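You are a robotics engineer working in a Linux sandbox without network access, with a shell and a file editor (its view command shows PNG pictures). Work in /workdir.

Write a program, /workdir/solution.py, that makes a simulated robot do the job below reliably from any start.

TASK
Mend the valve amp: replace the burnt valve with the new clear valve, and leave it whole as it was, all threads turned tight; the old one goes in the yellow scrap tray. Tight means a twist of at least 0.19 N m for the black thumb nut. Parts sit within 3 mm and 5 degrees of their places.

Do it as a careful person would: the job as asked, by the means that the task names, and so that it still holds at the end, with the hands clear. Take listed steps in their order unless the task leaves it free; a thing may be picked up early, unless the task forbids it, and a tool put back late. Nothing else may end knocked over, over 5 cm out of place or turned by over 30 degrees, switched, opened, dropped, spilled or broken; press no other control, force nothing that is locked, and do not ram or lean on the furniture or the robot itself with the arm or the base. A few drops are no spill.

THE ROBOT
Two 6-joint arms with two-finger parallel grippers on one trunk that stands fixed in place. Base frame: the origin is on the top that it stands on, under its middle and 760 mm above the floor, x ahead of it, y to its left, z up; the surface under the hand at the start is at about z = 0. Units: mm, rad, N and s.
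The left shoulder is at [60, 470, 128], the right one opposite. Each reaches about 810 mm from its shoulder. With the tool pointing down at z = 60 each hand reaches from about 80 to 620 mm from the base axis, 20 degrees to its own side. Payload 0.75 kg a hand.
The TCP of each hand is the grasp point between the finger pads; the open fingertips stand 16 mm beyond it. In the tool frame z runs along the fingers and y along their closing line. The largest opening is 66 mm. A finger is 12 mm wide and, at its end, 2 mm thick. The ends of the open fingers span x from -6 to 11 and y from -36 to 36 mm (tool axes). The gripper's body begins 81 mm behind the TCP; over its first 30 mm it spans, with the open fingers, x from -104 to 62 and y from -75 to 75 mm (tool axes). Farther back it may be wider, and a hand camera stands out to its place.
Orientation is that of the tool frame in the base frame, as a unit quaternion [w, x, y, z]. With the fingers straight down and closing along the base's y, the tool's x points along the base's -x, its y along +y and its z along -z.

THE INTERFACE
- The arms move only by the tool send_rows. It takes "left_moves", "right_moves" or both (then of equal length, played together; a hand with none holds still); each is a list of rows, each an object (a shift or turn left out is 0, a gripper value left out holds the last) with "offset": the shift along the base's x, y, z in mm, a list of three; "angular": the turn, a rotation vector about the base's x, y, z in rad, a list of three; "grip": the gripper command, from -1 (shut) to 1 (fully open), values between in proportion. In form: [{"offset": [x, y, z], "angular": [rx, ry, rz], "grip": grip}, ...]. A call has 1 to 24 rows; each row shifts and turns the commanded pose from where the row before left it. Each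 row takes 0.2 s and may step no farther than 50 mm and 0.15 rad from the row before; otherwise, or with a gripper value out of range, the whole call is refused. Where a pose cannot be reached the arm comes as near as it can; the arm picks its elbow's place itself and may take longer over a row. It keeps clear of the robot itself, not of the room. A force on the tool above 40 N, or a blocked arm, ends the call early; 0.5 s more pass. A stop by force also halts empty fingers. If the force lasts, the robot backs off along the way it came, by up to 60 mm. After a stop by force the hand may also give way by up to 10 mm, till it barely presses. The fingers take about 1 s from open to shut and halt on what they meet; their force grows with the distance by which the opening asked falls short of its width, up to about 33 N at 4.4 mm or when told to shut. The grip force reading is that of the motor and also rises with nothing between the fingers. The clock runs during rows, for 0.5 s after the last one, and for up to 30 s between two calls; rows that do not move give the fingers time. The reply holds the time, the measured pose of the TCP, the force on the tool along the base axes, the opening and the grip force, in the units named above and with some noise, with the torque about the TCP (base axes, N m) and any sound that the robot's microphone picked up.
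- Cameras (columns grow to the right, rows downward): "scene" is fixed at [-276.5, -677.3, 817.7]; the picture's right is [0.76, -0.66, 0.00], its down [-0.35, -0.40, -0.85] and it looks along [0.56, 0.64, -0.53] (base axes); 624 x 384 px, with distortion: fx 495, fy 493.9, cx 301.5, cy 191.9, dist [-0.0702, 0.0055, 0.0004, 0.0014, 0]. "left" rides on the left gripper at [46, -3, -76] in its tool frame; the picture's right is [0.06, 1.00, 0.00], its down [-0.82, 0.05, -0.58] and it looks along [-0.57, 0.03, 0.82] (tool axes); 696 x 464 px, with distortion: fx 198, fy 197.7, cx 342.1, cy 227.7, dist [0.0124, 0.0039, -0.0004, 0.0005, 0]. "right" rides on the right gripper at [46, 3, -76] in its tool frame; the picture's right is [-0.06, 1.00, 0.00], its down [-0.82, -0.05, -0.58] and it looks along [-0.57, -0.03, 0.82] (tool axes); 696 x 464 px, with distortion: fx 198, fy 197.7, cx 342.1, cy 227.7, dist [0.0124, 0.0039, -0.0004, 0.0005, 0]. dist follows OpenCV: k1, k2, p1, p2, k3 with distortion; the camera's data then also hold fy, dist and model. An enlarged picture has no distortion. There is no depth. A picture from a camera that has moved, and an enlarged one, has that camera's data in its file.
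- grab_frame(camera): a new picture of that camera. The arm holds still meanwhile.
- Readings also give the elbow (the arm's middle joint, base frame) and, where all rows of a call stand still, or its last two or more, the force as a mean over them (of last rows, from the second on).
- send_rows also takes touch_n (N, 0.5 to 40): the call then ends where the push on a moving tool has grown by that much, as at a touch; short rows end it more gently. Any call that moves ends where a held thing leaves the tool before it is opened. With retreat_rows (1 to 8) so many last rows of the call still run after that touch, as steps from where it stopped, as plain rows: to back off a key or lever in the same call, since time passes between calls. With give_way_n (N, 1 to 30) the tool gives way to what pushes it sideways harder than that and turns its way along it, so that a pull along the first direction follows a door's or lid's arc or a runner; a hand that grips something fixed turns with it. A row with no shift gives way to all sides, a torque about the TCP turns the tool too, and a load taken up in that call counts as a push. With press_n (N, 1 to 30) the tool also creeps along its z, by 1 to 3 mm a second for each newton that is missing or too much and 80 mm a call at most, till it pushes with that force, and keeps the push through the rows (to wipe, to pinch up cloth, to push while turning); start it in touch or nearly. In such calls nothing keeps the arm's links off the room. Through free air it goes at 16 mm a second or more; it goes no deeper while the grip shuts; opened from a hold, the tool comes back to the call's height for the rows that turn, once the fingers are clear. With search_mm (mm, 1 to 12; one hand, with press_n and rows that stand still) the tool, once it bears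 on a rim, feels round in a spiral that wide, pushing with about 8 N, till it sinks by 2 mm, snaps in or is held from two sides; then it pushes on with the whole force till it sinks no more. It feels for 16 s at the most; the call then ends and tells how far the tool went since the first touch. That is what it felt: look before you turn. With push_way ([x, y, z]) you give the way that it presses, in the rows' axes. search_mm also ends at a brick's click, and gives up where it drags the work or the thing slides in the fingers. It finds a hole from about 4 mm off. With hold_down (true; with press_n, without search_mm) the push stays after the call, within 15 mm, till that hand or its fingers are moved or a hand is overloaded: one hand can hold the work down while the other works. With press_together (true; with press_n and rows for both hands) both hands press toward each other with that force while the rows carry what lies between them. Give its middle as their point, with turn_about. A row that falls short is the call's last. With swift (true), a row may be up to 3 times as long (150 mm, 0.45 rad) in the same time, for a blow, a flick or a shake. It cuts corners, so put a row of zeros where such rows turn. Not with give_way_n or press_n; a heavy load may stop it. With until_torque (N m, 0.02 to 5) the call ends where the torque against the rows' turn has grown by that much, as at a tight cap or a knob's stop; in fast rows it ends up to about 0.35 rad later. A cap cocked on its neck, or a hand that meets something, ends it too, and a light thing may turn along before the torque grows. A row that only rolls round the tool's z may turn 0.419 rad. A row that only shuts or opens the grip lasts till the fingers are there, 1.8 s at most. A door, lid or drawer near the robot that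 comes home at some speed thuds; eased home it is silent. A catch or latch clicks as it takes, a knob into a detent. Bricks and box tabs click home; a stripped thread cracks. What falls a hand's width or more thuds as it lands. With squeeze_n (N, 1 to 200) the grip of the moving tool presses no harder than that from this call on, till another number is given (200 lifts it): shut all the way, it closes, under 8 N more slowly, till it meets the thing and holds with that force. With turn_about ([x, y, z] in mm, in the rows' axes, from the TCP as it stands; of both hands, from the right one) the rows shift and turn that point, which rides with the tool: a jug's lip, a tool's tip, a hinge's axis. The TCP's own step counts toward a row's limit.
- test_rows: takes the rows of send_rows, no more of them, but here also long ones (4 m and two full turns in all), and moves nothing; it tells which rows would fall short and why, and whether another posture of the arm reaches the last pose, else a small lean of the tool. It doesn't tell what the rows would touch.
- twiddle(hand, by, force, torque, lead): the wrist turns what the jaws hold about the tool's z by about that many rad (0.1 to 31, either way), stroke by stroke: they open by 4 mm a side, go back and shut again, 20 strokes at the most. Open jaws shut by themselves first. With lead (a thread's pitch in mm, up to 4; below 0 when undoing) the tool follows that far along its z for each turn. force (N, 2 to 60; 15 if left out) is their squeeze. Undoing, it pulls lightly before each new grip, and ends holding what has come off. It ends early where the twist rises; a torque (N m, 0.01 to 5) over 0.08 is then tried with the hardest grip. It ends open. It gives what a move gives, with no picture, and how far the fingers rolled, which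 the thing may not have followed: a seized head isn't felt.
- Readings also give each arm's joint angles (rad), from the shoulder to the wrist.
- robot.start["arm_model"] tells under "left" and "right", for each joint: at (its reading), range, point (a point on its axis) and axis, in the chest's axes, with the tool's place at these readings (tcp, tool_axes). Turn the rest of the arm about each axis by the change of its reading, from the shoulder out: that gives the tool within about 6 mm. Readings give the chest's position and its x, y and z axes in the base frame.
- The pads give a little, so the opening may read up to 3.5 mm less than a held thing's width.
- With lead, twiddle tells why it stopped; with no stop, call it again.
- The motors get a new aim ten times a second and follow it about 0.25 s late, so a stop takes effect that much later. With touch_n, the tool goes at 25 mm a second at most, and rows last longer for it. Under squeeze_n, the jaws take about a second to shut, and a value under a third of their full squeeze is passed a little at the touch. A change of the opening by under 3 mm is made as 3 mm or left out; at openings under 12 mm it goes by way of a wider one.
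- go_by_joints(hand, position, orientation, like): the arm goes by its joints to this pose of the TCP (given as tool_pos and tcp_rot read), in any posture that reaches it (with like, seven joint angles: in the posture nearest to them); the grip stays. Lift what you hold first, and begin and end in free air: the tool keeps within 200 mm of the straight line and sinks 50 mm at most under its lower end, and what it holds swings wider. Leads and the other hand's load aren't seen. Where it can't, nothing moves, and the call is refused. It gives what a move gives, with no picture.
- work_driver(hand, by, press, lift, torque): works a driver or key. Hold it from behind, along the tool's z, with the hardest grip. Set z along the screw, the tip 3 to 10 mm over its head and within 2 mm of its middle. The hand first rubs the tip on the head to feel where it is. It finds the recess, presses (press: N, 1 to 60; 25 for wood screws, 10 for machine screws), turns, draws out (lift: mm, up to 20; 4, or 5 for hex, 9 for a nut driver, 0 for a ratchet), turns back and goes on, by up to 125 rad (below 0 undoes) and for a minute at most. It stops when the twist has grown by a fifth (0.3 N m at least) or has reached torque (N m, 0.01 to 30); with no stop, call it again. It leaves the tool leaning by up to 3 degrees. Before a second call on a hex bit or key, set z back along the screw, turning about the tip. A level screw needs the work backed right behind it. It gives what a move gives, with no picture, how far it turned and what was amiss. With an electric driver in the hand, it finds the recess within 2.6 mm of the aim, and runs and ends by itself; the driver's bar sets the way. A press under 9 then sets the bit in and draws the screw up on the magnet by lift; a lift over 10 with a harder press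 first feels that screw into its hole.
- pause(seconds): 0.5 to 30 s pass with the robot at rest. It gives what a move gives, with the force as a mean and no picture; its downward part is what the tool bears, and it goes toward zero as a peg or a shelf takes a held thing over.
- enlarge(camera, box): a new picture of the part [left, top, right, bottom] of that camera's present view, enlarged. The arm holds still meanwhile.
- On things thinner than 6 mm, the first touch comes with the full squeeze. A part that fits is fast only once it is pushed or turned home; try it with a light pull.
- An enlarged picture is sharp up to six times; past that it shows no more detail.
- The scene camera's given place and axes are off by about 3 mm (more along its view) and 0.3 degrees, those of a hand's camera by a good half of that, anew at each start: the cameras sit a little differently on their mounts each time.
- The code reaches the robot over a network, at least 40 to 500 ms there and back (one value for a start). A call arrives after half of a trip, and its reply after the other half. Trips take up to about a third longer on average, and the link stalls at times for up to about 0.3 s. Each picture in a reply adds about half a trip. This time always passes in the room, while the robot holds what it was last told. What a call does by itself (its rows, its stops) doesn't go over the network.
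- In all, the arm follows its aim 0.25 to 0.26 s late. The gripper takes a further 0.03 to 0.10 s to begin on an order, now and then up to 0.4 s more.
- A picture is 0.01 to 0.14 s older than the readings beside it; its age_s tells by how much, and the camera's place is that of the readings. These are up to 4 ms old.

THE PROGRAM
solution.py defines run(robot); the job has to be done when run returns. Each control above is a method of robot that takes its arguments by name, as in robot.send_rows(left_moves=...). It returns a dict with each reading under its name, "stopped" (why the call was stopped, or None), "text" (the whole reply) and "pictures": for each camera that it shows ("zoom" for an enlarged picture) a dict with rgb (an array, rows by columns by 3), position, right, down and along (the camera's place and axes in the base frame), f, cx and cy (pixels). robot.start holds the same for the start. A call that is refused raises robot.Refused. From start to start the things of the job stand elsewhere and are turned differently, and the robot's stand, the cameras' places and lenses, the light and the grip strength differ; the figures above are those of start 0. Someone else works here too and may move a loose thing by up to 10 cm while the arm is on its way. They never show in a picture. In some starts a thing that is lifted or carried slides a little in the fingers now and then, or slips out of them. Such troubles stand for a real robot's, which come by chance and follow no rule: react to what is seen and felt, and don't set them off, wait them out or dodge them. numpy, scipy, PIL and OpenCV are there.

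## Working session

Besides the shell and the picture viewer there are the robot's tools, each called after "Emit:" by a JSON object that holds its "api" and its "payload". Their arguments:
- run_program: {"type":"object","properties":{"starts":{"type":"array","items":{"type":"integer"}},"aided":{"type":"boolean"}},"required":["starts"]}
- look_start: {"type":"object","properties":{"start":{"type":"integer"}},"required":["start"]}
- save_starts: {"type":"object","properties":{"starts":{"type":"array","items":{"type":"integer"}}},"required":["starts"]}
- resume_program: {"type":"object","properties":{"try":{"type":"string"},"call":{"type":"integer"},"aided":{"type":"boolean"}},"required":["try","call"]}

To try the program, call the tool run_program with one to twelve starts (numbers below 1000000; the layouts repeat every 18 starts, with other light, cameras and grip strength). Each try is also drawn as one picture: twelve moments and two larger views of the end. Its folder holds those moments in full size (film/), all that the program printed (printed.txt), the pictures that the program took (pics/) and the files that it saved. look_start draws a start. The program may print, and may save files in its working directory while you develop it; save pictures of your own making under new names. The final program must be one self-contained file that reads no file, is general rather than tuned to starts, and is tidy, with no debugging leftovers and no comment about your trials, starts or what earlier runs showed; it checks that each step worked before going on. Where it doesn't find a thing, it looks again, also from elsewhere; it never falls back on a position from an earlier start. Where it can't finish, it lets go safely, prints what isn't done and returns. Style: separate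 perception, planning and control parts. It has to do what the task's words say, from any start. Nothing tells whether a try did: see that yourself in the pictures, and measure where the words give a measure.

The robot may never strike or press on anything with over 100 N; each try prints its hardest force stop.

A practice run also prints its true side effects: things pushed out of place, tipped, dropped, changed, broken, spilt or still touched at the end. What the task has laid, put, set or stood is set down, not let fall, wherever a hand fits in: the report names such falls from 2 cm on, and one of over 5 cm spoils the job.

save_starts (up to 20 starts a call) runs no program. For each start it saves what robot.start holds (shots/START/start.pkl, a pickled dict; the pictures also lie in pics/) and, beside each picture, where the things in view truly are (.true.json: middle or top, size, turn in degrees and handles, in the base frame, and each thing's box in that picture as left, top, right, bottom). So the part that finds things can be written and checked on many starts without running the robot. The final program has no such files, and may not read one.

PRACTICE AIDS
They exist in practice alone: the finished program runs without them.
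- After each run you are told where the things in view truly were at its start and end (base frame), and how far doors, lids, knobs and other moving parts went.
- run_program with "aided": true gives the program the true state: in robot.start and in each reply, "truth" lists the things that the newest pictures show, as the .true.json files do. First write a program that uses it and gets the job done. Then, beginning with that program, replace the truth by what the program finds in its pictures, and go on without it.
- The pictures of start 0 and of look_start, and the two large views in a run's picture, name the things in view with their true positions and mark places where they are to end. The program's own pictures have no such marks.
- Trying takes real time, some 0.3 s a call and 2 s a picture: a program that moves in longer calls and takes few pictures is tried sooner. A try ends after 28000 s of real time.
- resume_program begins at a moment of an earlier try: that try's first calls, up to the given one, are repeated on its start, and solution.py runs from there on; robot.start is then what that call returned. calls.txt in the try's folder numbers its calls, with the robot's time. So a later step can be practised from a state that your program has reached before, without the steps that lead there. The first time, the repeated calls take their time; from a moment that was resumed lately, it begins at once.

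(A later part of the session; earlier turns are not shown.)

```bash
cd /workdir && grep -n "STEP" runs/092_start247/log.txt; awk '/STEP 9/,/turned/' runs/092_start247/log.txt | grep -v "lag\|settled" | cut -c1-200
```

```text
2:== STEP 0 find the amp and the tray call 0
15:== STEP 1 take off the first thumb nut call 5
205:== STEP 2 take off the second thumb nut call 82
399:== STEP 3 take off the guard call 161
449:== STEP 4 tell which valve is burnt call 183
456:== STEP 5 pull and scrap the burnt valve call 187
539:== STEP 6 plug in the new valve call 220
628:== STEP 7 gather what has fallen call 256
629:== STEP 8 put the guard back call 256
702:== STEP 9 screw the first thumb nut tight call 287
733:== STEP 9 screw the first thumb nut tight call 300
1025:== STEP 10 screw the second thumb nut tight call 414
== STEP 9 screw the first thumb nut tight call 287
   offset nut0 360.2 -140.9 0.0
- reach
- travel
#288 19r [-2.5 268.9 -147.1] 1.32 t 415.6 p [236.0 416.2 66.5] J6 -0.016 F [0.8 -0.7 1.8] T [0.08 0.03 0.04] op 65.7 0.1  
#289 1r [0.0 0.0 0.0] 0.00 g40 t 417.0 p [235.5 416.1 64.7] J6 -0.017 F [0.9 -1.6 0.9] T [0.05 0.06 0.04] op 40.3 0.1  
#290 look board:66/1.00 nut0:59/0.00 nut1:50/0.96 | hand [-28.4 267.1 52.2 -0.2 -0.3 -15.2] corr [-0.0 0.1 -0.1 -0.0 -0.1 0.0]
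#291 look board:8/1.00 nut0:158/0.00 nut1:142/0.97 | hand [-28.6 267.1 52.1 -0.3 -0.3 -15.2] corr [-0.1 -0.1 -0.1 -0.0 -0.0 0.0]
   not shown nut0 158/0.00
#292 look board:66/1.00 nut0:59/0.00 nut1:50/0.96 | hand [-28.5 267.1 52.1 -0.3 -0.3 -15.2] corr [0.1 0.0 0.0 0.0 -0.0 -0.0]
#293 look board:8/1.00 nut0:164/0.00 nut1:142/0.96 | hand [-28.7 267.0 52.0 -0.3 -0.3 -15.2] corr [-0.1 -0.1 -0.0 -0.0 -0.0 0.0]
   not shown nut0 164/0.00
!! TROUBLE Trouble the thumb nut is not where it should be
- retreat
#294 15r [0.0 0.0 140.4] 0.00 t 421.9 p [234.1 417.0 200.0] J6 -0.007 F [0.1 -0.9 -2.4] T [-0.01 -0.01 0.04] op 40.3 0.0  
#295 go_by_joints t 422.8 p [233.7 417.4 199.6] J6 -0.007 F [0.1 -0.2 2.1] T [0.01 0.00 0.00] op 40.3 0.0  
- survey
#296 1r [0.0 0.0 0.0] 0.00 g66 t 424.0 p [234.1 417.5 199.0] J6 -0.007 F [0.0 -0.1 2.2] T [-0.01 0.08 0.00] op 66.0 0.0  
- travel
#297 2r [0.0 -0.7 13.5] 0.00 t 425.1 p [231.4 417.5 206.0] J6 0.002 F [1.1 0.2 -2.4] T [-0.01 -0.08 -0.03] op 66.0 0.1  
#298 3r [0.0 0.0 0.0] 0.99 t 426.3 p [232.0 417.3 207.1] J6 0.984 F [0.2 -0.2 -3.2] T [0.06 -0.01 -0.07] op 66.0 0.0  
#299 12r [13.1 -262.9 121.6] -0.76 t 429.3 p [249.9 152.6 328.3] J6 1.011 F [-2.2 4.5 -3.7] T [-0.08 -0.02 0.01] op 66.0 0.1  
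   calibrate [45.08 -2.97 -74.47 -28.36 -26.44 83.55]
   discover True [263.8 149.5 12.2 0.0 -0.0 -0.7] [0.0 -0.3 -0.1 0.0 0.0 -0.0] [1.2 -0.1 0.1 -1.8 -1.1 1.4]
== STEP 9 screw the first thumb nut tight call 300
- spot
#301 look board:74/0.95 amp:96/0.76 guard:210/0.99 nut1:33/0.88 | hand [-14.0 -0.2 316.5 0.1 0.1 0.7] corr [0.0 -0.1 0.1 0.0 0.0 -0.0]
   not shown nut0 79/0.00
   patches nut0 ['[214 370 20]', '[136 512 9]', '[231 240 161]', '[111 547 9]']
   confirm True [215.0 370.1 12.2 0.1 -0.5 -0.0] mid [214.9 370.1 18.2]
   T black thumb nut [274.0, 420.0, 17.0] -116.0 0
   T black thumb nut [213.0, 370.0, 17.0] -95.0 0
   offset nut0 313.4 -141.0 0.5
- reach
- travel
#304 16r [-37.3 219.3 -270.5] -0.48 t 435.3 p [209.2 372.0 65.6] J6 0.026 F [-0.2 -0.5 1.3] T [0.03 0.01 0.00] op 66.0 0.1  
#305 1r [0.0 0.0 0.0] 0.00 g40 t 437.3 p [209.5 372.1 64.1] J6 0.026 F [0.7 -0.2 1.0] T [0.10 0.06 0.02] op 38.9 0.0  
#306 look board:62/1.00 amp:32/0.97 nut0:57/0.88 | hand [-53.4 221.7 51.6 -0.0 -0.5 -29.7] corr [0.7 -0.1 -0.1 0.1 0.1 -0.1]
#307 look board:10/1.00 nut0:159/0.91 | hand [-53.5 221.7 51.6 -0.0 -0.5 -29.7] corr [-0.1 -0.0 -0.0 -0.0 -0.0 0.0]
#308 2r [1.1 -2.4 -17.2] 0.01 t 438.9 p [211.3 371.1 47.9] J6 0.030 F [-1.3 0.2 0.7] T [0.06 0.05 -0.06] op 38.9 0.1  
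#309 3r [0.2 0.4 -16.5] 0.01 t 440.2 p [210.9 370.8 32.5] J6 0.030 F [1.4 -0.5 1.1] T [0.01 0.06 0.00] op 38.9 0.1  
#310 look board:53/1.00 amp:30/0.93 nut0:74/0.99 | hand [-52.3 219.8 20.2 -0.1 0.2 -29.0] corr [0.3 -0.1 0.1 -0.1 0.1 0.0]
#311 2r [4.4 -2.1 3.4] -0.02 t 441.6 p [212.3 371.2 32.4] J6 0.030 F [-2.0 1.3 -0.2] T [0.03 0.04 0.02] op 38.9 0.0  
#312 2r [-1.5 -0.4 -0.0] 0.00 t 442.6 p [211.9 371.3 32.4] J6 0.028 F [-0.9 1.4 -0.2] T [-0.02 -0.01 -0.05] op 38.9 0.0  
#313 1r [0.0 0.0 0.0] 0.00 g0 squeeze_n=22 t 444.0 p [211.9 371.2 32.4] J6 0.030 F [-0.1 0.0 0.0] T [0.07 0.05 0.01] op 22.4 19.3  
- lift
#314 2r [3.7 -1.7 8.2] 0.00 t 445.0 p [212.7 370.2 37.3] J6 0.031 F [-0.2 0.3 -2.6] T [0.00 -0.04 -0.06] op 22.4 19.0  
#315 2r [0.2 -1.0 20.2] -0.00 t 446.0 p [210.6 369.7 56.5] J6 0.038 F [-1.1 -1.0 -1.8] T [-0.03 -0.04 0.04] op 22.4 19.8  
#316 look board:55/1.00 nut0:40/0.95 | hand [-52.3 219.3 44.2 -0.0 -0.3 -29.2] corr [0.2 0.2 0.1 0.1 -0.1 -0.0] | held [-52.5 219.4 24.5 -0.1 -0.3 0.8] grip [0.2 -0.2 19.7 0.1 0.0 -30.0]
   T black thumb nut [212.0, 369.0, 42.0] -95.0 0
- insert
- travel
#317 16r [19.8 -309.6 151.5] -0.57 t 450.2 p [239.8 59.9 204.3] J6 0.075 F [-1.8 5.4 -2.6] T [-0.06 0.04 0.03] op 22.4 18.8  
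#318 look board:24/1.00 amp:52/0.88 guard:161/1.00 nut0:40/0.95 | hand [-24.8 -94.1 192.6 0.4 0.4 -60.2] corr [-0.0 -0.3 0.0 -0.0 -0.1 0.1] | held [-25.0 -93.8 172.7 0.1 0.4 -30.2] grip [0.2 -0.1 19.9
   T black thumb nut [240.0, 56.0, 190.0] -126.0 1
#319 look board:31/0.94 amp:18/1.00 guard:92/1.00 nut0:110/0.95 | hand [-24.9 -93.8 192.6 0.4 0.4 -60.3] corr [-0.1 0.3 -0.0 0.0 0.0 -0.1] | held [-25.0 -93.6 172.6 0.4 0.7 -30.3] grip [-0.0 -0.0 20.0
   T black thumb nut [240.0, 56.0, 190.0] -126.0 1
#320 3r [-0.7 5.7 -18.0] 0.02 t 452.1 p [241.0 61.9 184.7] J6 0.084 F [2.9 -6.0 3.6] T [0.01 0.02 -0.05] op 22.4 19.4  
#321 look board:21/0.95 amp:50/0.98 guard:165/1.00 nut0:41/0.78 | hand [-23.5 -91.9 172.9 0.8 -0.1 -59.7] corr [0.1 -0.1 -0.1 -0.1 0.0 0.1] | held [-23.5 -91.6 152.8 0.8 0.3 -29.7] grip [-0.0 -0.1 20.
   T black thumb nut [242.0, 58.0, 170.0] -126.0 1
#322 look board:26/1.00 amp:12/1.00 guard:134/0.99 nut0:111/0.94 | hand [-23.8 -91.8 172.9 0.8 -0.1 -59.7] corr [-0.2 0.1 -0.0 0.0 -0.0 -0.1] | held [-23.7 -91.5 152.9 0.8 0.2 -29.7] grip [-0.0 -0.1 1
   T black thumb nut [242.0, 58.0, 170.0] -126.0 1
#323 2r [-0.3 0.9 3.6] -0.01 t 454.3 p [240.7 61.3 184.0] J6 0.080 F [3.0 -5.6 1.5] T [0.07 -0.03 0.03] op 22.4 19.2  
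#324 2r [0.2 -0.5 6.3] 0.00 t 455.3 p [239.2 61.6 186.9] J6 0.079 F [0.8 -3.0 -1.4] T [-0.03 -0.01 -0.03] op 22.4 19.2  
#325 2r [0.7 -0.2 0.8] 0.00 t 456.3 p [239.7 62.6 188.4] J6 0.080 F [1.4 -2.4 -1.1] T [0.06 0.05 -0.01] op 22.4 19.6  
#326 2r [0.1 -1.5 -5.1] -0.00 t 457.4 p [239.4 61.6 189.0] J6 0.082 F [0.7 0.0 -0.8] T [0.01 -0.02 -0.06] op 22.4 18.7  
#327 2r [-0.5 1.6 0.5] -0.00 t 458.4 p [239.4 61.6 189.0] J6 0.082 F [1.9 -4.8 0.8] T [0.08 -0.02 -0.03] op 22.4 19.4  
#328 2r [0.1 -0.1 0.0] -0.00 t 459.4 p [238.9 62.4 189.2] J6 0.082 F [-0.4 0.0 -0.9] T [-0.05 0.02 0.02] op 22.4 19.4  
   offset nut0 0.9 10.5 0.5
#329 7r [0.2 -2.3 -14.1] 0.00 t 461.4 p [239.1 61.0 183.8] J6 0.084 F [0.2 3.4 2.6] T [-0.05 -0.03 0.02] op 22.4 19.2  
   offset nut0 0.9 5.1 0.1
#330 look board:22/1.00 amp:49/0.98 guard:166/1.00 nut0:40/0.95 | hand [-25.7 -92.9 172.1 0.0 -0.2 -60.0] corr [0.0 -0.2 0.1 0.0 -0.1 0.0] | held [-25.5 -92.8 152.0 -0.0 -0.2 -30.0] grip [-0.0 -0.1 20
   T black thumb nut [240.0, 57.0, 169.0] -126.0 0
   offset nut0 1.0 5.0 0.2
#331 5r [-0.0 -0.9 25.7] -0.00 t 463.4 p [238.6 60.1 199.0] J6 0.082 F [-0.4 1.6 -2.1] T [-0.04 0.00 -0.07] op 22.4 19.3  
#332 2r [0.8 4.7 -13.5] 0.00 t 464.4 p [237.9 61.8 189.0] J6 0.082 F [1.4 -5.4 1.9] T [0.06 0.05 0.03] op 22.4 19.4  
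#333 look board:19/1.00 amp:44/1.00 guard:169/1.00 nut0:41/0.88 | hand [-26.8 -92.0 177.0 0.3 0.1 -59.9] corr [0.1 -0.0 -0.3 0.0 -0.1 0.1] | held [-26.8 -91.8 156.9 0.1 0.2 -29.9] grip [0.0 -0.1 20.1 
   T black thumb nut [238.0, 58.0, 174.0] -126.0 0
#334 look board:26/0.96 amp:14/1.00 guard:139/1.00 nut0:110/0.90 | hand [-26.9 -91.9 176.9 0.4 0.1 -60.0] corr [-0.2 0.1 -0.1 0.1 0.0 -0.1] | held [-27.0 -91.7 157.0 0.2 0.3 -30.0] grip [0.0 -0.1 19.8
   T black thumb nut [238.0, 58.0, 174.0] -126.0 0
#335 2r [0.8 1.1 3.8] 0.00 t 466.2 p [238.1 61.5 189.4] J6 0.079 F [3.0 -6.0 1.0] T [0.09 -0.02 0.01] op 22.4 19.4  
#336 2r [-0.3 -3.2 -0.8] 0.00 t 467.2 p [239.4 62.3 189.2] J6 0.079 F [-0.3 0.3 -0.8] T [-0.06 0.00 -0.01] op 22.4 19.3  
   offset nut0 0.6 10.4 0.7
#337 7r [0.7 -1.8 -14.4] -0.00 t 469.3 p [239.6 61.6 182.1] J6 0.079 F [-0.8 2.3 -0.2] T [-0.03 0.02 0.00] op 22.4 19.1  
   offset nut0 0.3 3.2 0.6
#338 4r [0.4 4.1 3.0] 0.00 t 470.7 p [239.3 61.9 178.7] J6 0.077 F [2.6 -7.2 2.2] T [0.14 0.02 0.06] op 22.4 19.1  
#339 look board:20/1.00 amp:47/0.98 guard:169/1.00 nut0:41/0.78 | hand [-25.4 -92.1 166.8 -0.3 -0.3 -60.2] corr [0.2 -0.3 0.1 -0.1 -0.0 -0.1] | held [-25.3 -92.0 146.7 -0.3 -0.3 -30.2] grip [0.1 -0.1 
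   T black thumb nut [240.0, 58.0, 164.0] -126.0 0
   offset nut0 0.3 -0.3 0.4
#340 2r [-1.3 -2.9 0.7] -0.00 t 472.5 p [239.3 61.9 178.7] J6 0.077 F [0.0 0.0 -3.1] T [-0.12 -0.01 0.02] op 22.4 19.1  
   bear 0 [-0.0 -0.0 -0.0 -0.0 0.0 -0.0]
- regrip
#341 1r [0.0 0.0 0.0] 0.00 g50 t 474.1 p [239.6 61.1 178.6] J6 0.077 F [1.8 -3.8 -0.2] T [0.04 0.05 0.00] op 50.5 0.0  
#342 7r [0.0 0.0 0.0] 2.77 t 476.1 p [239.4 61.0 178.6] J6 2.833 F [1.8 -2.6 -0.4] T [0.03 0.00 -0.06] op 50.5 0.0  
#343 look board:93/0.69 amp:109/0.89 guard:336/0.90 nut0:75/0.87 | hand [-25.1 -92.6 166.8 -0.5 -0.2 97.9] corr [0.4 0.2 -0.2 0.1 0.0 0.3]
#344 2r [0.1 -0.9 -0.1] -0.02 t 477.5 p [239.7 60.2 178.5] J6 2.836 F [1.2 -2.5 -0.7] T [0.01 -0.01 0.04] op 50.5 0.0  
   bear 0 [-0.3 0.8 0.1 0.2 0.1 -0.2]
#345 1r [0.0 0.0 0.0] 0.00 g0 squeeze_n=22 t 479.3 p [239.4 60.0 178.5] J6 2.831 F [0.8 -1.5 -0.2] T [-0.05 -0.06 0.04] op 24.1 19.2  
#346 14r [0.0 0.0 0.0] -5.68 until_torque=0.3 t 482.8 p [240.6 60.6 177.8] J6 -2.838 F [1.3 -3.0 -1.3] T [0.00 0.05 0.07] op 24.1 18.7  
   offset nut0 0.0 5.9 0.0
   turned 5.669 twist 0.07
```

```bash
cd /workdir && cat src/p6_job.py
```

```text
class Worker:
    """The skills of the arm that does the job: looking, searching, carrying, picking, placing and inserting."""

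    NUDGES = [(0, 0), (0, 0), (0.4, 1.1), (-1.1, 0.4), (-0.4, -1.1), (1.1, -0.4),
              (-1.7, 1.7), (-1.7, -1.7), (1.7, -1.7), (1.7, 1.7)]

    def __init__(self, robot, side):
        self.arm = Arm(robot, side)
        self.bench = self.arm.bench
        self.planner = Planner(self.bench)

    def check_hold(self):
        body = self.bench.held
        if body and self.arm.opening < self.planner.hold(body).width - 8:
            self.bench.lose(body)
            raise Trouble(f"the {body.name} has left the fingers")

    def look(self, closely_at=None):
        """Updates the bench from a new picture, and from an enlarged one of the given part if that is small."""
        self.check_hold()
        fit = self.bench.update(self.arm.picture())
        count, share = fit.agreement(self.bench.amp)
        if count > 50 and share < 0.3:
            raise Trouble("the amp is not where it should be")
        if closely_at not in (None, self.bench.guard):
            middle = apply(self.bench.pose(closely_at), closely_at.solids[0].points.mean(0))
            fit = self.bench.update(self.arm.close_up(middle))
        return fit

    def expect(self, body, fit, share=0.55):
        """Gives a part up for lost unless the fit shows it, or else a close look. The guard's edge shows too little."""
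        if not (self.bench.on_edge(body) or fit.shows(body, share) or self.look(body).shows(body, share)):
            self.bench.lose(body)
            raise Trouble(f"the {body.name} is not where it should be")

    def spot(self, body):
        """Looks for a lost part in the present view, closely at each likely place."""
        bench, picture = self.bench, self.look().picture
        if body is bench.tray:
            return bench.find_tray(picture)
        zoom = SIGNS[body.kind].zoom
        found = bench.recall(body, self.arm.close_up(bench.middle(body), zoom)) or any(
            bench.recognise(body, patch, self.arm.close_up((bench.pose(bench.board) @ patch)[:3, 3], zoom))
            for patch in bench.patches(body, picture))
        if found and body is bench.guard:
            bench.update(self.arm.close_up(bench.middle(body), 2))
        return found

    def search(self, body):
        """Looks for a part, if it is lost, from one view after another. True once its place is known."""
        if body.located or self.spot(body):
            return True
        for view in self.planner.search_views(body):
            self.travel(view)
            if self.spot(body):
                return True
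        return False

    def locate(self, body):
        if not self.search(body):
            raise Trouble(f"the {body.name} is nowhere to be seen")

    def go(self, *corners):
        self.arm.follow(self.planner.way(self.arm.pose, *corners))
        self.check_hold()

    def travel(self, goal):
        """Goes up, across and down to the goal."""
        arm, planner = self.arm, self.planner
        end = planner.over(goal)
        wrist = planner.joints(planner.within_reach(end))[5]
        if abs(wrist - arm.joints[5]) > 1:
            self.go(planner.over(arm.pose))
            arm.roll_to(wrist, step=0.2 if self.bench.held is self.bench.guard else 0.41)
        self.go(planner.over(arm.pose), end, goal)

    def retreat(self):
        """Lets go of all but a carried part, and rises into free air from whatever state a trouble has left."""
        arm = self.arm
        with suppress(Trouble):
            self.check_hold()
        if arm.shut and not self.bench.held:
            arm.grip(arm.opening + 16)
        arm.rise(self.planner.over(arm.pose)[2, 3] - arm.pose[2, 3])
        arm.sync()
        self.check_hold()

    def reach(self, body, *goals, hold=None):
        """Brings the fingers to a part that is to go to these poses."""
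        self.locate(body)
        arm, hold = self.arm, hold or self.planner.hold(body)
        grip = self.planner.grip(body, *goals, hold=hold)
        if grip is None:
            self.bench.lose(body)
            raise Trouble(f"the hand can't get at the {body.name}")
        self.travel(raised(self.bench.pose(body) @ grip, hold.hover))
        arm.grip(hold.opening)
        self.bench.loosen(body, spread(0.3, 0))
        self.expect(body, self.look(body))
        arm.glide(raised(self.bench.pose(body) @ grip, hold.hover - 17), 8)
        arm.glide(self.bench.pose(body) @ grip, 6)
        self.expect(body, self.look(), 0.35)
        arm.settle(self.bench.pose(body) @ grip, 0.7)

    def clasp(self, body, squeeze):
        self.arm.grip(0, squeeze_n=squeeze)
        if abs(self.arm.opening - self.planner.hold(body).width) > 4.5:
            self.bench.lose(body)
            raise Trouble(f"the fingers did not shut on the {body.name}")

    def pick(self, body, *goals):
        self.reach(body, *goals)
        self.clasp(body, self.planner.hold(body).squeeze)
        self.bench.take(body)

    def lift(self, height):
        """Draws the held part straight up out of its place, and sees that it came along."""
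        arm, body, start = self.arm, self.bench.held, self.arm.pose
        arm.glide(raised(start, height), 3, free=False)
        arm.glide(raised(arm.pose, 20), 10)
        if not self.look().shows(body, 0.4):
            arm.glide(start, 5, free=False)
            self.bench.lose(body)
            raise Trouble(f"the {body.name} did not come along")

    def shove(self, body, distance):
        """Pushes a fallen part sideways with the shut fingers: a nut off its rim, or the guard out of a nook."""
        self.reach(body, hold=POKE)
        way = (self.bench.middle(body) - apply(self.arm.pose, FINGER_REACH * UP))[:2]
        if body is self.bench.guard:
            across = heading_way(yaw_of(self.bench.pose(body)))[:2]
            way = across * (across @ way)
        self.arm.glide(shift(*distance * way / norm(way)) @ self.arm.pose, 3, free=False)
        self.bench.lose(body)
        self.go(self.planner.over(self.arm.pose))
        self.arm.grip(66)

    def turn_up(self, guard):
        """Lets the guard down on a free place with its top up: from its edge by tipping, from its back end over end."""
        arm, planner = self.arm, self.planner
        self.pick(guard)
        arm.glide(planner.over(arm.pose), 5, free=False)
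        self.check_hold()
        upturned = self.bench.upturned(guard)
        poses = planner.swinging(guard) if upturned else planner.tipping(guard)
        self.travel(poses[0])
        if upturned:
            arm.grip(0, squeeze_n=3)
        arm.follow(poses[1:], free=False)
        arm.grip(planner.hold(guard).opening)
        self.bench.lose(guard)
        self.go(arm.pose @ shift(z=-30), planner.over(arm.pose))

    def make_ready(self, body):
        """Gets a part that has fallen awkwardly to lie so that the hand can take it."""
        bench = self.bench
        for _ in range(4):
            self.locate(body)
            if bench.on_rim(body):
                self.shove(body, 26)
            elif body is bench.guard and self.planner.grip(body) is None:
                self.shove(body, 55)
            elif bench.on_edge(body) or bench.upturned(body):
                self.turn_up(body)
            else:
                return
        raise Trouble(f"the {body.name} lies so that it can't be taken")

    def obtain(self, body, height, *goals):
        """Picks a part up from wherever it is, unless the hand has it already."""
        if body is not self.bench.held:
            self.make_ready(body)
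            self.pick(body, *goals)
            self.lift(height)

    def straighten(self, body, tilt, beside=np.inf):
        """Sets the held part down in a roomy place and takes it anew, if it is more askew in the hand than this."""
        pose = self.bench.pose(body, self.bench.hand)
        if tilt_of(pose) > tilt or norm(pose[:2, 3]) > beside:
            self.park()
            self.obtain(body, 10)

    def release(self, support, seat, doubt):
        """Lets go of the held part, which now has this pose on a support, and looks at it from above."""
        arm, body = self.arm, self.bench.held
        hold = HOLDS[body.kind]
        arm.relax()
        arm.grip(hold.opening)
        self.bench.put(body, support, seat, doubt)
        arm.glide(raised(arm.pose, hold.hover), 8)
        self.expect(body, self.look(body))

    def set_down(self, seat):
        """Sets the held part down at this seat on the board."""
        arm, bench, body = self.arm, self.bench, self.bench.held
        self.travel(self.planner.carrying(body, bench.board, raised(seat, 35)))
        self.look()
        arm.glide(self.planner.carrying(body, bench.board, raised(seat, 6)), 8)
        arm.glide(self.planner.carrying(body, bench.board, raised(seat, -2)), 2, free=False)
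        self.check_hold()
        rest = bench.pose(body, bench.board)
        if rest[2, 3] > seat[2, 3] + 5:
            raise Trouble(f"the {body.name} did not get down")
        self.release(bench.board, frame(seat[:3, :3], (*rest[:2, 3], seat[2, 3])),
                     spread(3, 3, 4) if bench.lies(body) else spread(1.5, 0.1, 0.1, 1.5 * (body is bench.guard)))

    def park(self):
        """Sets the held part down on a free place. A guard that sinks flat from its edge has to be found anew."""
        body = self.bench.held
        self.set_down(self.planner.parking(body))
        if self.bench.on_edge(body):
            self.bench.lose(body)

    def put_aside(self, body, height):
        self.obtain(body, height)
        self.park()

    def hover_to_lay(self, place):
        self.travel(raised(self.planner.laying(self.bench.held, place)[0], 50))
        return self.look().picture

    def lay(self, place):
        """Lays the valve that the hand holds upright over a place down flat on it, and backs away."""
        arm, valve = self.arm, self.bench.held
        poses = self.planner.laying(valve, place)
        arm.glide(raised(poses[0], 8), 10)
        arm.grip(0, squeeze_n=8)
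        self.check_hold()
        arm.follow([raised(poses[0], 4), raised(poses[0], 1)] + [raised(pose, -2) for pose in poses], free=False)
        arm.grip(VALVE_HOLD.opening)
        self.bench.put(valve, None, frame(None, place), spread(0, 0))
        self.bench.lose(valve)
        self.go(arm.pose @ shift(z=-50), raised(poses[0], 70))

    def insert(self, seat, depth, proof=lambda: True):
        """Slides the held part down to a seat on the amp, which it enters this far above it.

        It tries again a little to the side as long as the part isn't seen there, or fails the proof.
        """
        arm, bench, body = self.arm, self.bench, self.bench.held

        def aim(height, nudge=(0, 0)):
            return self.planner.carrying(body, bench.amp, shift(*nudge, height) @ seat)

        self.travel(aim(depth + 25))
        self.look(body)
        for nudge in self.NUDGES:
            arm.glide(aim(depth + 6, nudge), 6)
            self.look(body)
            tip = apply(bench.pose(body, bench.hand), (0, 0, -HOLDS[body.kind].depth))
            arm.settle(aim(depth, nudge), 0.35, tip, above=4)
            arm.sink(bench.offset(body, seat)[1] - depth + 5)
            if depth > 5 and bench.offset(body, seat)[1] < depth - 2:
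                arm.glide(aim(-2), 1.5, free=False)
            self.look()
            beside, height, turn = bench.offset(body, seat)
            if beside < 3 and height < depth / 2 and turn < 3 * DEG and proof():
                return
            arm.glide(raised(arm.pose, depth + 12 - height), 3, free=False)
        raise Trouble(f"the {body.name} does not go into its place")

    def let_go(self):
        """Sets down what the hand holds, on a free place if it can, else right below; then takes the hand away."""
        arm, bench = self.arm, self.bench
        with suppress(Trouble):
            self.retreat()
            if bench.held and bench.held.kind == "valve" and not bench.lies(bench.held):
                place = apply(bench.pose(bench.board), self.planner.parking(bench.held)[:3, 3] * (1, 1, 0))
                self.hover_to_lay(place)
                self.lay(place)
            elif bench.held:
                self.park()
        with suppress(Trouble):
            if bench.held:
                arm.rise(-arm.pose[2, 3], touch_n=5)
                bench.lose(bench.held)
            self.retreat()


# ======================================================================================
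# The job
# ======================================================================================

class Job(Worker):
    """The steps of the repair. Each one checks its own result, and can be taken up again after a trouble."""

    ATTEMPTS = 5
    TIGHT = 0.19
    LEAD = THREAD_PITCH / (2 * np.pi)

    def __init__(self, robot):
        pictures = [Picture(robot.start["pictures"][camera]) for camera in ("scene", "left", "right")]
        self.mats = by_score([mat for picture in pictures for mat in find_mats(picture, picture.pose)])
        super().__init__(robot, "right" if self.mats and self.mats[0][1, 3] < 0 else "left")
        self.burnt, self.socket, self.loose = None, None, set()

    def steps(self):
        return [("find the amp and the tray", self.prepare),
                ("take off the first thumb nut", lambda: self.remove_nut(0)),
                ("take off the second thumb nut", lambda: self.remove_nut(1)),
                ("take off the guard", lambda: self.put_aside(self.bench.guard, 20)),
                ("tell which valve is burnt", self.inspect),
                ("pull and scrap the burnt valve", lambda: self.remove(self.burnt, self.socket, self.pull_valve)),
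                ("plug in the new valve", self.fit_valve),
                ("gather what has fallen", self.gather),
                ("put the guard back", self.fit_guard),
                ("screw the first thumb nut tight", lambda: self.fit_nut(0)),
                ("screw the second thumb nut tight", lambda: self.fit_nut(1)),
                ("take the hand away", self.withdraw)]

    def attempt(self, step):
        """Does a step; after a trouble it backs off, takes a new look at the board and tries again."""
        for count in range(self.ATTEMPTS):
            try:
                if count:
                    self.retreat()
                    self.survey()
                step()
                return True
            except Trouble as trouble:
                print(f"Trouble: {trouble}.")
        return False

    def survey(self):
        """Makes sure where the board and the amp are, from as many views as it takes."""
        arm, bench, planner = self.arm, self.bench, self.planner
        if not bench.held:
            arm.grip(66)
        mats = [bench.pose(bench.board)] if bench.amp.located else self.mats[:2]
        views = [view for mat in mats for view in planner.overviews(mat)] + list(planner.sweep())
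        for view in views:
            self.travel(view)
            picture = arm.picture()
            if bench.discover(picture):
                return
            for closer in [view for mat in bench.mats(picture)[:1] for view in planner.overviews(mat)][:1]:
                self.travel(closer)
                if bench.discover(arm.picture()):
                    return
        raise Trouble("the amp is not to be seen")

    def prepare(self):
        if not self.bench.amp.located:
            self.arm.sync()
            self.survey()
        self.locate(self.bench.tray)

    def remove(self, body, seat, undo):
        """Takes a part off its seat on the amp and stows it. One that falls out of sight or reach is left for later."""
        if body in self.loose and not self.search(body):
            return
        self.locate(body)
        if self.bench.sits(body, seat):
            undo()
        self.loose.add(body)
        if body is self.bench.held or self.planner.grip(body) is not None:
            self.stow(body)

    def stow(self, body):
        if body is self.burnt:
            self.scrap()
        else:
            self.put_aside(body, 10)
        self.loose.remove(body)

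    def gather(self):
        for body in list(self.loose):
            self.stow(body)

    def nut_seat(self, index, height=0.0):
        return shift(*STUDS[index], GUARD_HEIGHT + height)

    def nut_height(self, index):
        return np.clip(self.bench.offset(self.bench.nuts[index], self.nut_seat(index))[1], 0, THREAD_LENGTH)

    def regrip(self, nut, wrist, squeeze):
        """Opens, rolls the wrist to this angle, and shuts on the nut again, in line with its stud."""
        arm, bench = self.arm, self.bench
        arm.grip(NUT_HOLD.opening + 10)
        arm.roll_to(wrist)
        self.expect(nut, self.look(), 0.45)
        arm.settle(bench.pose(nut) @ pointing_down((0, 0, NUT_HOLD.height), yaw_of(bench.pose(bench.hand, nut))), 0.9)
        arm.relax()
        self.clasp(nut, squeeze)

    def turn_nut(self, index, angle, step=0.41, **options):
        """Turns the gripped nut, positive to tighten, and follows it along the thread. Gives the angle turned."""
        arm, before = self.arm, self.arm.joints[5]
        whole = arm.roll(angle, step, **options)
        turned = before - arm.joints[5]
        height = np.clip(self.nut_height(index) - turned * self.LEAD, 0, THREAD_LENGTH)
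        self.bench.put(self.bench.nuts[index], self.bench.amp, self.nut_seat(index, height), spread(0.1, 0.3))
        if not whole:
            raise Trouble("a thumb nut does not turn freely")
        return turned

    def comes_off(self, nut):
        """Pulls lightly at the gripped nut, and takes it along if it follows."""
        arm, bench, start = self.arm, self.bench, self.arm.pose
        bench.take(nut)
        arm.glide(raised(start, 6), 2, free=False)
        if arm.pose[2, 3] > start[2, 3] + 3:
            self.loose.add(nut)
            self.lift(10)
            return True
        bench.put(nut, *bench.taken_from, spread(0.1, 0.3))
        arm.bear(start, 0)
        return False

    def unscrew(self, index):
        """Turns a nut off its stud, till it comes along with the hand."""
        arm, nut = self.arm, self.bench.nuts[index]
        self.reach(nut)
        left = (THREAD_LENGTH - self.nut_height(index)) / self.LEAD
        if left < 2 * np.pi:
            self.clasp(nut, NUT_HOLD.squeeze)
            if self.comes_off(nut):
                return
        for stroke in range(14):
            self.regrip(nut, -arm.WRIST_RANGE, NUT_HOLD.squeeze if stroke else 200)
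            if not stroke:
                left += self.turn_nut(index, -0.5, 0.05)
            left += self.turn_nut(index, arm.joints[5] - arm.WRIST_RANGE)
            if left < 0 and self.comes_off(nut):
                return
        raise Trouble("a thumb nut does not come off")

    def remove_nut(self, index):
        self.remove(self.bench.nuts[index], self.nut_seat(index), lambda: self.unscrew(index))

    def inspect(self):
        """Tells the burnt valve by its dull top."""
        arm, bench = self.arm, self.bench
        amp = bench.pose(bench.amp)
        tops = [apply(amp, (GUARD_AT[0] + x, 0, SOCKET_HEIGHT + VALVE_HEIGHT)) for x in (0, -30, 20)]
        for view in self.planner.views(tops, tops[0][2] + 70, amp, 18 * DEG):
            self.travel(view)
            self.look()
            gloss = [bench.gloss(arm.close_up(apply(bench.pose(valve), 45 * UP), 4), valve) for valve in bench.valves]
            if min(gloss) < 0.6 * max(gloss):
                index = int(np.argmin(gloss))
                self.burnt, self.socket = bench.valves[index], shift(*SOCKETS[index], SOCKET_HEIGHT)
                self.burnt.name = "burnt valve"
                return
        raise Trouble("neither valve looks burnt")

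    def pull_valve(self):
        arm, bench, valve = self.arm, self.bench, self.burnt
        self.pick(valve)
        line, free = arm.pose, CONTACT_LENGTH - bench.offset(valve, self.socket)[1]
        for force in range(8, 65, 4):
            pulled = arm.bear(line, -force)
            self.check_hold()
            if arm.pose[2, 3] > line[2, 3] + max(free, 0) + 2:
                bench.loosen(valve, spread(3, 3, 5))
                arm.glide(raised(line, max(arm.pose[2, 3] - line[2, 3], PIN_LENGTH) + 4), 3, free=False)
                return self.lift(5)
            if not pulled:
                break
        arm.relax()
        bench.lose(valve)
        raise Trouble("the burnt valve does not come out")

    def scrap(self):
        bench, planner, valve, tray = self.bench, self.planner, self.burnt, self.bench.tray
        self.locate(valve)
        if bench.in_tray(valve):
            return
        self.obtain(valve, 15)
        for view in planner.views([bench.pose(tray)[:3, 3]], 200):
            self.travel(view)
        bench.lose(tray)
        self.locate(tray)
        if bench.lies(valve):
            flat = bench.pose(tray, bench.board) @ shift(z=TRAY_FLOOR) @ planner.rest(valve)
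            self.set_down(planner.seat(valve, bench.board, flat))
            return
        if bench.tray_floor(self.hover_to_lay(apply(bench.pose(tray), TRAY_FLOOR * UP)))[0] < 0.7:
            bench.lose(tray)
            raise Trouble("the tray is not where it should be")
        self.lay(apply(bench.pose(tray), TRAY_FLOOR * UP))
        if bench.tray_floor(self.look().picture)[1] < 0.05:
            raise Trouble("the burnt valve does not show in the tray")

    def stand_up(self, valve):
        """Stands a fallen valve in its block again, so that it can be taken from above."""
        bench = self.bench
        self.obtain(valve, 10)
        self.straighten(valve, 60 * DEG)
        seat = self.planner.seat(valve, bench.amp, bench.pose(bench.board, bench.amp) @ shift(*BLOCK_AT, BLOCK_HEIGHT))
        self.insert(seat, PIN_LENGTH)
        self.release(bench.board, bench.pose(valve, bench.board), spread(1.0, 1.0, 2.0))

    def press_home(self):
        """Pushes the held valve into the socket, harder and harder till it snaps. True if it went in."""
        arm, bench, valve = self.arm, self.bench, self.bench.held
        seat = self.socket @ upright((0, 0, 0), yaw_of(bench.pose(valve, bench.amp)))
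        line, start = self.planner.carrying(valve, bench.amp, seat), arm.pose[2, 3]
        for force in range(12, 65, 4):
            if not arm.bear(line, force) or arm.push > 33:
                break
            if arm.heard("snap"):
                arm.bear(line, force - 4)
                break
        arm.bear(line, 0)
        return arm.pose[2, 3] < start - CONTACT_LENGTH / 2

    def fit_valve(self):
        bench, valve = self.bench, self.bench.spare
        self.locate(valve)
        if tilt_of(bench.pose(valve, bench.hand if valve is bench.held else None)) > 30 * DEG:
            self.stand_up(valve)
        if bench.sits(valve, self.socket, CONTACT_LENGTH + 1):
            self.pick(valve)
            self.press_home()
        else:
            self.obtain(valve, 15, bench.pose(bench.amp) @ self.socket)
            self.insert(raised(self.socket, CONTACT_LENGTH), PIN_LENGTH - CONTACT_LENGTH, self.press_home)
        self.look()
        self.release(bench.amp, bench.pose(valve, bench.amp), spread(0.5, 1.0, 1.0))
        beside, height, turn = bench.offset(valve, self.socket)
        if beside > 2 or height > 2 or turn > 4 * DEG:
            raise Trouble("the new valve is not home")

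    def fit_guard(self):
        bench, guard = self.bench, self.bench.guard
        seat = shift(*GUARD_AT, GUARD_HEIGHT)
        self.obtain(guard, 15 if guard.parent is bench.amp else 5)
        self.straighten(guard, 10 * DEG, 20)
        seat = self.planner.seat(guard, bench.amp, seat)
        self.insert(seat, STUD_HEIGHT - GUARD_HEIGHT + GUARD_PLATE)
        self.release(bench.amp, bench.pose(guard, bench.amp), spread(1.0, 1.0, 0.5, 0.5))
        beside, height, turn = bench.offset(guard, seat)
        if beside > 2.5 or height > 2 or turn > 2 * DEG:
            raise Trouble("the guard does not lie on its posts")
        bench.put(guard, bench.amp, seat, spread(0.7, 0.05, 0.05, 0.4))

    def fit_nut(self, index):
        arm, bench, nut = self.arm, self.bench, self.bench.nuts[index]
        self.locate(nut)
        if bench.sits(nut, self.nut_seat(index)):
            self.reach(nut)
            left = self.nut_height(index) / self.LEAD - 4.0
        else:
            seat = self.nut_seat(index, THREAD_LENGTH)
            self.obtain(nut, 5)
            self.straighten(nut, 8 * DEG)
            self.insert(self.planner.seat(nut, bench.amp, seat), STUD_HEIGHT - seat[2, 3])
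            arm.relax()
            bench.put(nut, bench.amp, seat, spread(0.3, 0.3))
            left = THREAD_LENGTH / self.LEAD - 1.0
        while left > 0.2:
            self.regrip(nut, arm.WRIST_RANGE, NUT_HOLD.squeeze)
            left -= self.turn_nut(index, min(left, arm.joints[5] + arm.WRIST_RANGE), until_torque=0.3)
        twist = self.tighten(index)
        arm.grip(NUT_HOLD.opening)
        arm.glide(raised(arm.pose, NUT_HOLD.hover), 8)
        bench.loosen(nut, spread(0, 1))
        self.expect(nut, self.look(nut))
        if self.nut_height(index) > 1.5:
            raise Trouble("a thumb nut is stuck above the guard")
        print(f"Thumb nut {index + 1} is tight at {twist:.2f} N m.")

    def tighten(self, index):
        """Turns a nut on in small steps till it is well over tight. Gives its twist, beyond the wrist's friction."""
        arm, twists = self.arm, []
        for _ in range(4):
            self.regrip(self.bench.nuts[index], 2.0, 200)
            while arm.joints[5] > -2.0:
                friction = min(np.median(twists[:6]), 0.2) if twists else 0.2
                recent = np.array(twists[-4:] or [0.0]) - friction
                if recent[-1] > 1.75 * self.TIGHT or recent.min() > 1.25 * self.TIGHT:
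                    return recent[-1]
                self.turn_nut(index, 0.07 if recent[-1] > 0.08 else 0.15)
                twists.append(arm.twist)
        raise Trouble("a thumb nut does not get tight")

    def withdraw(self):
        self.go(raised(self.arm.pose, max(330 - self.arm.pose[2, 3], 0)))


def run(robot):
    job = Job(robot)
    steps = job.steps()
    for number, (_, step) in enumerate(steps):
        if not job.attempt(step):
            job.let_go()
            print("Not done: " + "; ".join(name for name, _ in steps[number:]) + ".")
            return
    print("The amp is mended.")
```

```bash
cd /workdir && ls runs/091_start247 | head; sed -n 325,380p runs/091_start247/calls.txt | cut -c1-260; cat runs/091_start247/printed.txt
```

```text
calls.txt
film
film.png
pics
printed.txt
solution.py
325 450.1 s send_rows
326 450.2 s grab_frame
327 450.5 s enlarge
328 451.7 s send_rows
329 452.8 s send_rows
330 453.8 s send_rows
331 454.8 s send_rows
332 456.8 s send_rows
333 457.1 s grab_frame
334 458.9 s send_rows
335 459.9 s send_rows
336 460.1 s grab_frame
337 460.4 s enlarge
338 461.7 s send_rows
339 462.7 s send_rows
340 463.7 s send_rows
341 465.8 s send_rows
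342 465.9 s grab_frame
343 467.7 s send_rows
344 469.0 s send_rows
345 469.1 s grab_frame
346 469.4 s enlarge
347 470.7 s send_rows
348 472.0 s send_rows
349 473.0 s send_rows
350 474.0 s send_rows
351 476.1 s send_rows
352 476.2 s grab_frame
353 478.0 s send_rows
354 479.2 s send_rows
355 479.3 s grab_frame
356 479.6 s enlarge
357 480.9 s send_rows
358 481.9 s send_rows
359 482.9 s send_rows
360 484.0 s send_rows
361 485.0 s send_rows
362 486.0 s send_rows
363 488.0 s send_rows
364 488.2 s grab_frame
365 490.0 s send_rows
366 491.2 s send_rows
367 491.3 s grab_frame
368 491.6 s enlarge
369 492.9 s send_rows
370 494.0 s send_rows
371 495.0 s send_rows
372 496.0 s send_rows
373 497.0 s send_rows
374 498.1 s send_rows
375 500.1 s send_rows
376 500.2 s grab_frame
377 502.0 s send_rows
378 503.2 s send_rows
379 503.4 s grab_frame
380 503.6 s enlarge
Trouble: the thumb nut does not go into its place.
Trouble: the thumb nut does not go into its place.
Trouble: the thumb nut does not go into its place.
Thumb nut 1 is tight at 0.37 N m.
Thumb nut 2 is tight at 0.37 N m.
The amp is mended.
```

```bash
cd /workdir && cat src/p5_control.py
```

```text
# ======================================================================================
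# Control
# ======================================================================================

class Friction:
    """Learns how far each joint comes to rest off its order: its sag, plus its play in the way that it last went."""

    PLAY = np.array([4.5, 11.0, 9.0, 2.5, 2.5, 3.0]) * 1e-3
    SCATTER = np.array([2.0, 3.0, 3.0, 1.5, 1.5, 1.5]) * 1e-3
    CHANGE = np.array([0.005, 0.04, 0.03, 0.005, 0.02, 0.005])
    BOUNDS = (-0.035, 0.0), (0.025, 0.02)

    def __init__(self):
        self.state = np.column_stack([np.zeros(6), self.PLAY])
        self.cov = np.array([np.diag([0.015, 0.3 * play]) ** 2 for play in self.PLAY])

    def lag(self, way):
        return self.state[:, 0] + way * self.state[:, 1]

    def explains(self, lag, way):
        return lag is not None and abs(lag - self.lag(way)).max() < 0.06

    def learn(self, lag, way, distance):
        for joint, (state, cov) in enumerate(zip(self.state, self.cov)):
            cov += np.diag([7e-4 + self.CHANGE[joint] * distance, self.PLAY[joint] * (0.02 + 0.2 * distance)]) ** 2
            if way[joint]:
                row = np.array([1, way[joint]])
                gain = cov @ row / (row @ cov @ row + self.SCATTER[joint] ** 2)
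                state[:] = np.clip(state + gain * (lag[joint] - row @ state), *self.BOUNDS)
                cov -= np.outer(gain, row @ cov)


class Arm:
    """Moves one hand to true poses, by way of the bench's estimate of the reading errors.

    The big joints stick and slip, so the last millimetres are made sideways by the wrist alone,
    and up and down by the shoulder alone.
    """

    SHOULDER, WRIST = [1], [3, 4, 5]
    STIFFNESS = np.array([120, 250, 260, np.inf, np.inf, np.inf])
    WRIST_RANGE = 2.85
    CONTACT = 18.0

    def __init__(self, robot, side):
        self.robot, self.side, self.chain = robot, side, Chain(robot.start, side)
        self.command = self.read_pose(robot.start)
        self.whole = Picture(robot.start["pictures"][side])
        self.bench = Bench(self.chain, inverse(self.command) @ self.whole.pose)
        self.friction, self.trim, self.shut = Friction(), np.zeros(6), False
        self.take(robot.start)
        self.bench.calibrate(self.whole)

    def read_pose(self, reply):
        return quaternion_frame(reply[self.side + "_tcp_rot"], reply[self.side + "_tool_pos"])

    def take(self, reply):
        rough = np.array(reply[self.side + "_joint angles"])[self.chain.live]
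        joints = self.chain.solve(self.read_pose(reply), rough)
        self.reply, self.opening = reply, reply[self.side + "_opening"]
        self.bench.follow(rough if joints is None else joints, self.opening)

    @property
    def joints(self):
        return self.bench.joints

    @property
    def pose(self):
        return self.bench.pose(self.bench.hand)

    @property
    def twist(self):
        """The torque against a roll that tightens, friction included."""
        return -self.command[:3, 2] @ self.reply[self.side + "_torque"]

    @property
    def push(self):
        return self.reply[self.side + "_wrist_force"][2]

    def heard(self, sound):
        return sound in str(self.reply.get("heard", ""))

    def call(self, control, **arguments):
        try:
            return getattr(self.robot, control)(**arguments)
        except self.robot.Refused as refusal:
            raise Trouble(f"the robot refused a call ({refusal})") from refusal

    def sync(self):
        """Orders the present pose outright, so that the order is known exactly. Needs free air."""
        pose, posture = self.chain.forward(self.joints)[0], list(self.reply[self.side + "_joint angles"])
        self.take(self.call("go_by_joints", hand=self.side, position=pose[:3, 3].tolist(),
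                            orientation=quaternion_of(pose).tolist(), like=posture))
        self.command = pose

    def lag(self):
        orders = self.chain.solve(self.command, self.joints)
        return None if orders is None else orders - self.joints

    def rows_to(self, orders, least=1):
        rows, last = [], self.command
        for joints in orders:
            pose = self.chain.forward(joints)[0]
            step, last = gap(last, pose), pose
            count = int(np.ceil(max(norm(step[:3]) / 48, norm(step[3:]) / 0.145, least)))
            rows += [{"offset": (step[:3] / count).tolist(), "angular": (step[3:] / count).tolist()}] * count
        return rows

    def send(self, rows, **options):
        """Plays the rows; True if they ran to their end."""
        for first in range(0, len(rows), 24):
            batch = rows[first:first + 24]
            self.take(self.call("send_rows", **{self.side + "_moves": batch}, **options))
            if self.reply["stopped"]:
                self.command = self.read_pose(self.reply)
                return False
            for row in batch:
                self.command = moved(self.command, np.r_[row.get("offset", (0, 0, 0)), row.get("angular", (0, 0, 0))])
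        return True

    def drive(self, path, free=True):
        """Goes through these joint readings. A free move must meet nothing; its miss teaches the joints' friction."""
        before, anchor, way, orders = self.joints, self.joints, np.zeros(6), []
        for joints in path:
            if not self.chain.allows(joints):
                raise Trouble("a pose is out of the arm's reach")
            going = abs(joints - anchor) > 8e-4
            way, anchor = np.where(going, np.sign(joints - anchor), way), np.where(going, joints, anchor)
            orders.append(joints + self.friction.lag(way))
        self.trim = np.zeros(6)
        arrived = self.send(self.rows_to(orders, 2 / len(orders)))
        if free:
            if not arrived or self.push > self.CONTACT or not self.friction.explains(self.lag(), way):
                raise Trouble("the hand was held up on its way")
            self.friction.learn(self.lag(), way, norm((self.joints - before)[:3]))

    def joints_for(self, pose, near=None):
        joints = self.bench.joints_for(pose, self.joints if near is None else near)
        if joints is None:
            raise Trouble("a pose is out of the arm's reach")
        return joints

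    def follow(self, poses, free=True):
        path = [self.joints]
        for pose in poses:
            path.append(self.joints_for(pose, path[-1]))
        self.drive(path[1:], free)

    def glide(self, goal, step, free=True):
        """Goes straight to the goal, by this many mm a row."""
        start = self.pose
        way = gap(start, goal)
        count = int(np.ceil(max(norm(way[:3]) / step, norm(way[3:]) / 0.1, 1)))
        self.follow([moved(start, way * k / count) for k in range(1, count + 1)], free)

    def fine_steps(self, goal, tip):
        """The turns of shoulder and of wrist that bring a tool point to its place, and how far each moves it."""
        pose, twists = self.chain.forward(self.joints)
        twists[:3] += np.cross(twists[3:].T, apply(pose, tip)).T
        task, used = twists[[0, 1, 2, 5]] * np.c_[[1, 1, 1, 60]], self.SHOULDER + self.WRIST
        step = np.zeros(6)
        step[used] = np.linalg.solve(task[:, used], task @ (self.joints_for(goal) - self.joints))
        shoulder = step * np.isin(range(6), self.SHOULDER)
        return shoulder, norm(task @ shoulder), step - shoulder, norm(task @ (step - shoulder))

    def settle(self, goal, tolerance, tip=(0, 0, 0), above=0.0):
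        """Brings a tool point to its place at the goal, or so far above it that the shoulder alone takes it there."""
        shoulder, _, _, _ = self.fine_steps(goal, tip)
        lift = self.fine_steps(raised(goal, above), tip)[0] - shoulder
        for _ in range(3):
            shoulder, _, wrist, _ = self.fine_steps(goal, tip)
            rest = self.joints_for(goal) - self.joints - shoulder - wrist
            if norm(rest[[0, 2]]) < 0.009:
                break
            self.drive([self.joints + shoulder + wrist + rest + lift])
        for _ in range(5):
            shoulder, _, wrist, beside = self.fine_steps(goal, tip)
            high = abs(self.pose[2, 3] - goal[2, 3] - above) > 1 + above / 5
            if beside < tolerance and not high:
                break
            self.drive([self.joints + wrist + high * (shoulder + lift)])

    def sink(self, depth):
        """Lowers the hand slowly by the shoulder alone."""
        shoulder = self.fine_steps(raised(self.pose, -depth), (0, 0, 0))[0]
        shares = np.linspace(0, 1, 2 + int(depth / 1.5))[1:]
        self.drive([self.joints + shoulder * share for share in shares], free=False)

    def bear(self, line, force):
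        """Pushes down with this force (pulls up with a negative one) while keeping to the line of a pose."""
        joints = self.joints_for(raised(line, self.pose[2, 3] - line[2, 3]))
        self.trim = (self.trim + 0.8 * (joints - self.joints)) if force else np.zeros(6)
        give = self.chain.torques(joints, -force * UP) / self.STIFFNESS
        return self.send(self.rows_to([joints + self.friction.lag(0) + self.trim + give], 2))

    def relax(self):
        """Takes all push off the hand where it is."""
        return self.bear(self.pose, 0)

    def rise(self, height, **options):
        """Shifts straight up, or down, by plain rows, which need no exact knowledge of the order."""
        count = int(np.ceil(abs(height) / 10))
        return self.send([{"offset": [0.0, 0.0, float(height / count)]}] * count, **options) if count else True

    def roll(self, angle, step=0.41, **options):
        """Rolls about the tool's axis, positive to tighten."""
        count = int(np.ceil(abs(angle) / step))
        return self.send([{"angular": (self.command[:3, 2] * angle / count).tolist()}] * count, **options)

    def roll_to(self, wrist, **options):
        return abs(self.joints[5] - wrist) < 0.02 or self.roll(self.joints[5] - wrist, **options)

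    def grip(self, opening, **options):
        self.shut = opening == 0
        return self.send([{"grip": float(np.clip(opening / 33 - 1, -1, 1))}], **options)

    def picture(self):
        self.whole = Picture(self.call("grab_frame", camera=self.side)["pictures"][self.side])
        return self.whole

    def close_up(self, point, zoom=3.0):
        """An enlarged picture round a point of the view, of which a whole picture has just been taken."""
        half = self.whole.size / zoom / 2
        pixel = self.whole.project(apply(inverse(self.bench.pose(self.bench.camera)), point))
        centre = np.clip(pixel, half, self.whole.size - half)
        box = [int(v) for v in (*(centre - half), *(centre + half))]
        picture = Picture(self.call("enlarge", camera=self.side, box=box)["pictures"]["zoom"])
        picture.lens = frame(self.whole.pose[:3, :3].T @ picture.pose[:3, :3])
        return picture
```

```bash
cd /workdir && ls runs/091_start247/pics | wc -l; ls runs/091_start247/pics | head -8; cat runs/091_start247/pics/$(ls runs/091_start247/pics | grep json | sed -n 10p); cat dev/rp.py; cat dev/mp.py
```

```text
438
000_left.json
000_left.png
000_right.json
000_right.png
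000_scene.json
000_scene.png
004_left.json
004_left.png
{"position": [275.5, 27.7, 246.6], "right": [-0.6997, -0.7141, 0.0214], "down": [-0.5663, 0.5727, 0.5927], "along": [-0.4355, 0.4026, -0.8052], "f": 198.0, "cx": 342.1, "cy": 227.7, "fy": 197.7, "dist": [0.0124, 0.0039, -0.0004, 0.0005, 0], "model": "radial", "age_s": 0.023}import sys; sys.path.insert(0,'/workdir/dev')
from S import *
import glob,os,json
def pics(run):
    r='/workdir/runs/'+run; fs=sorted(glob.glob(r+'/pics/*.png'),key=lambda f:int(os.path.basename(f).split('_')[0]))[3:]
    calls=[int(l.split()[0]) for l in open(r+'/calls.txt') if l.split()[-1] in('grab_frame','enlarge')]
    return dict(zip(calls,fs))
def pic(f):
    d=json.load(open(f[:-4]+'.json')); d['rgb']=np.array(Image.open(f).convert('RGB')); return Picture(d)
def mount_of(w,p): return inverse(w.chain.forward(w.joints)[0])@p.pose
def goto(w,p,M,op=None):
    w.follow(w.chain.solve(p.pose@inverse(M),w.joints),w.opening if op is None else op)
from rp import *
# mp.py run size calls... : montage of the program's own pictures
P=pics(sys.argv[1]); a,b=int(sys.argv[2]),int(sys.argv[3]); out=[]
step=int(sys.argv[4]) if len(sys.argv)>4 else 1
for n in [k for k in P if a<=k<=b][::step][:12]:
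    im=cv2.resize(np.array(Image.open(P[n]).convert('RGB')),(464,310),interpolation=cv2.INTER_AREA); cv2.putText(im,str(n),(2,14),0,0.5,(255,255,0)); out.append(im)
while len(out)%4: out.append(np.zeros((310,464,3),np.uint8))
Image.fromarray(np.vstack([np.hstack(out[i:i+4]) for i in range(0,len(out),4)])).save('/workdir/v/n.png')
```

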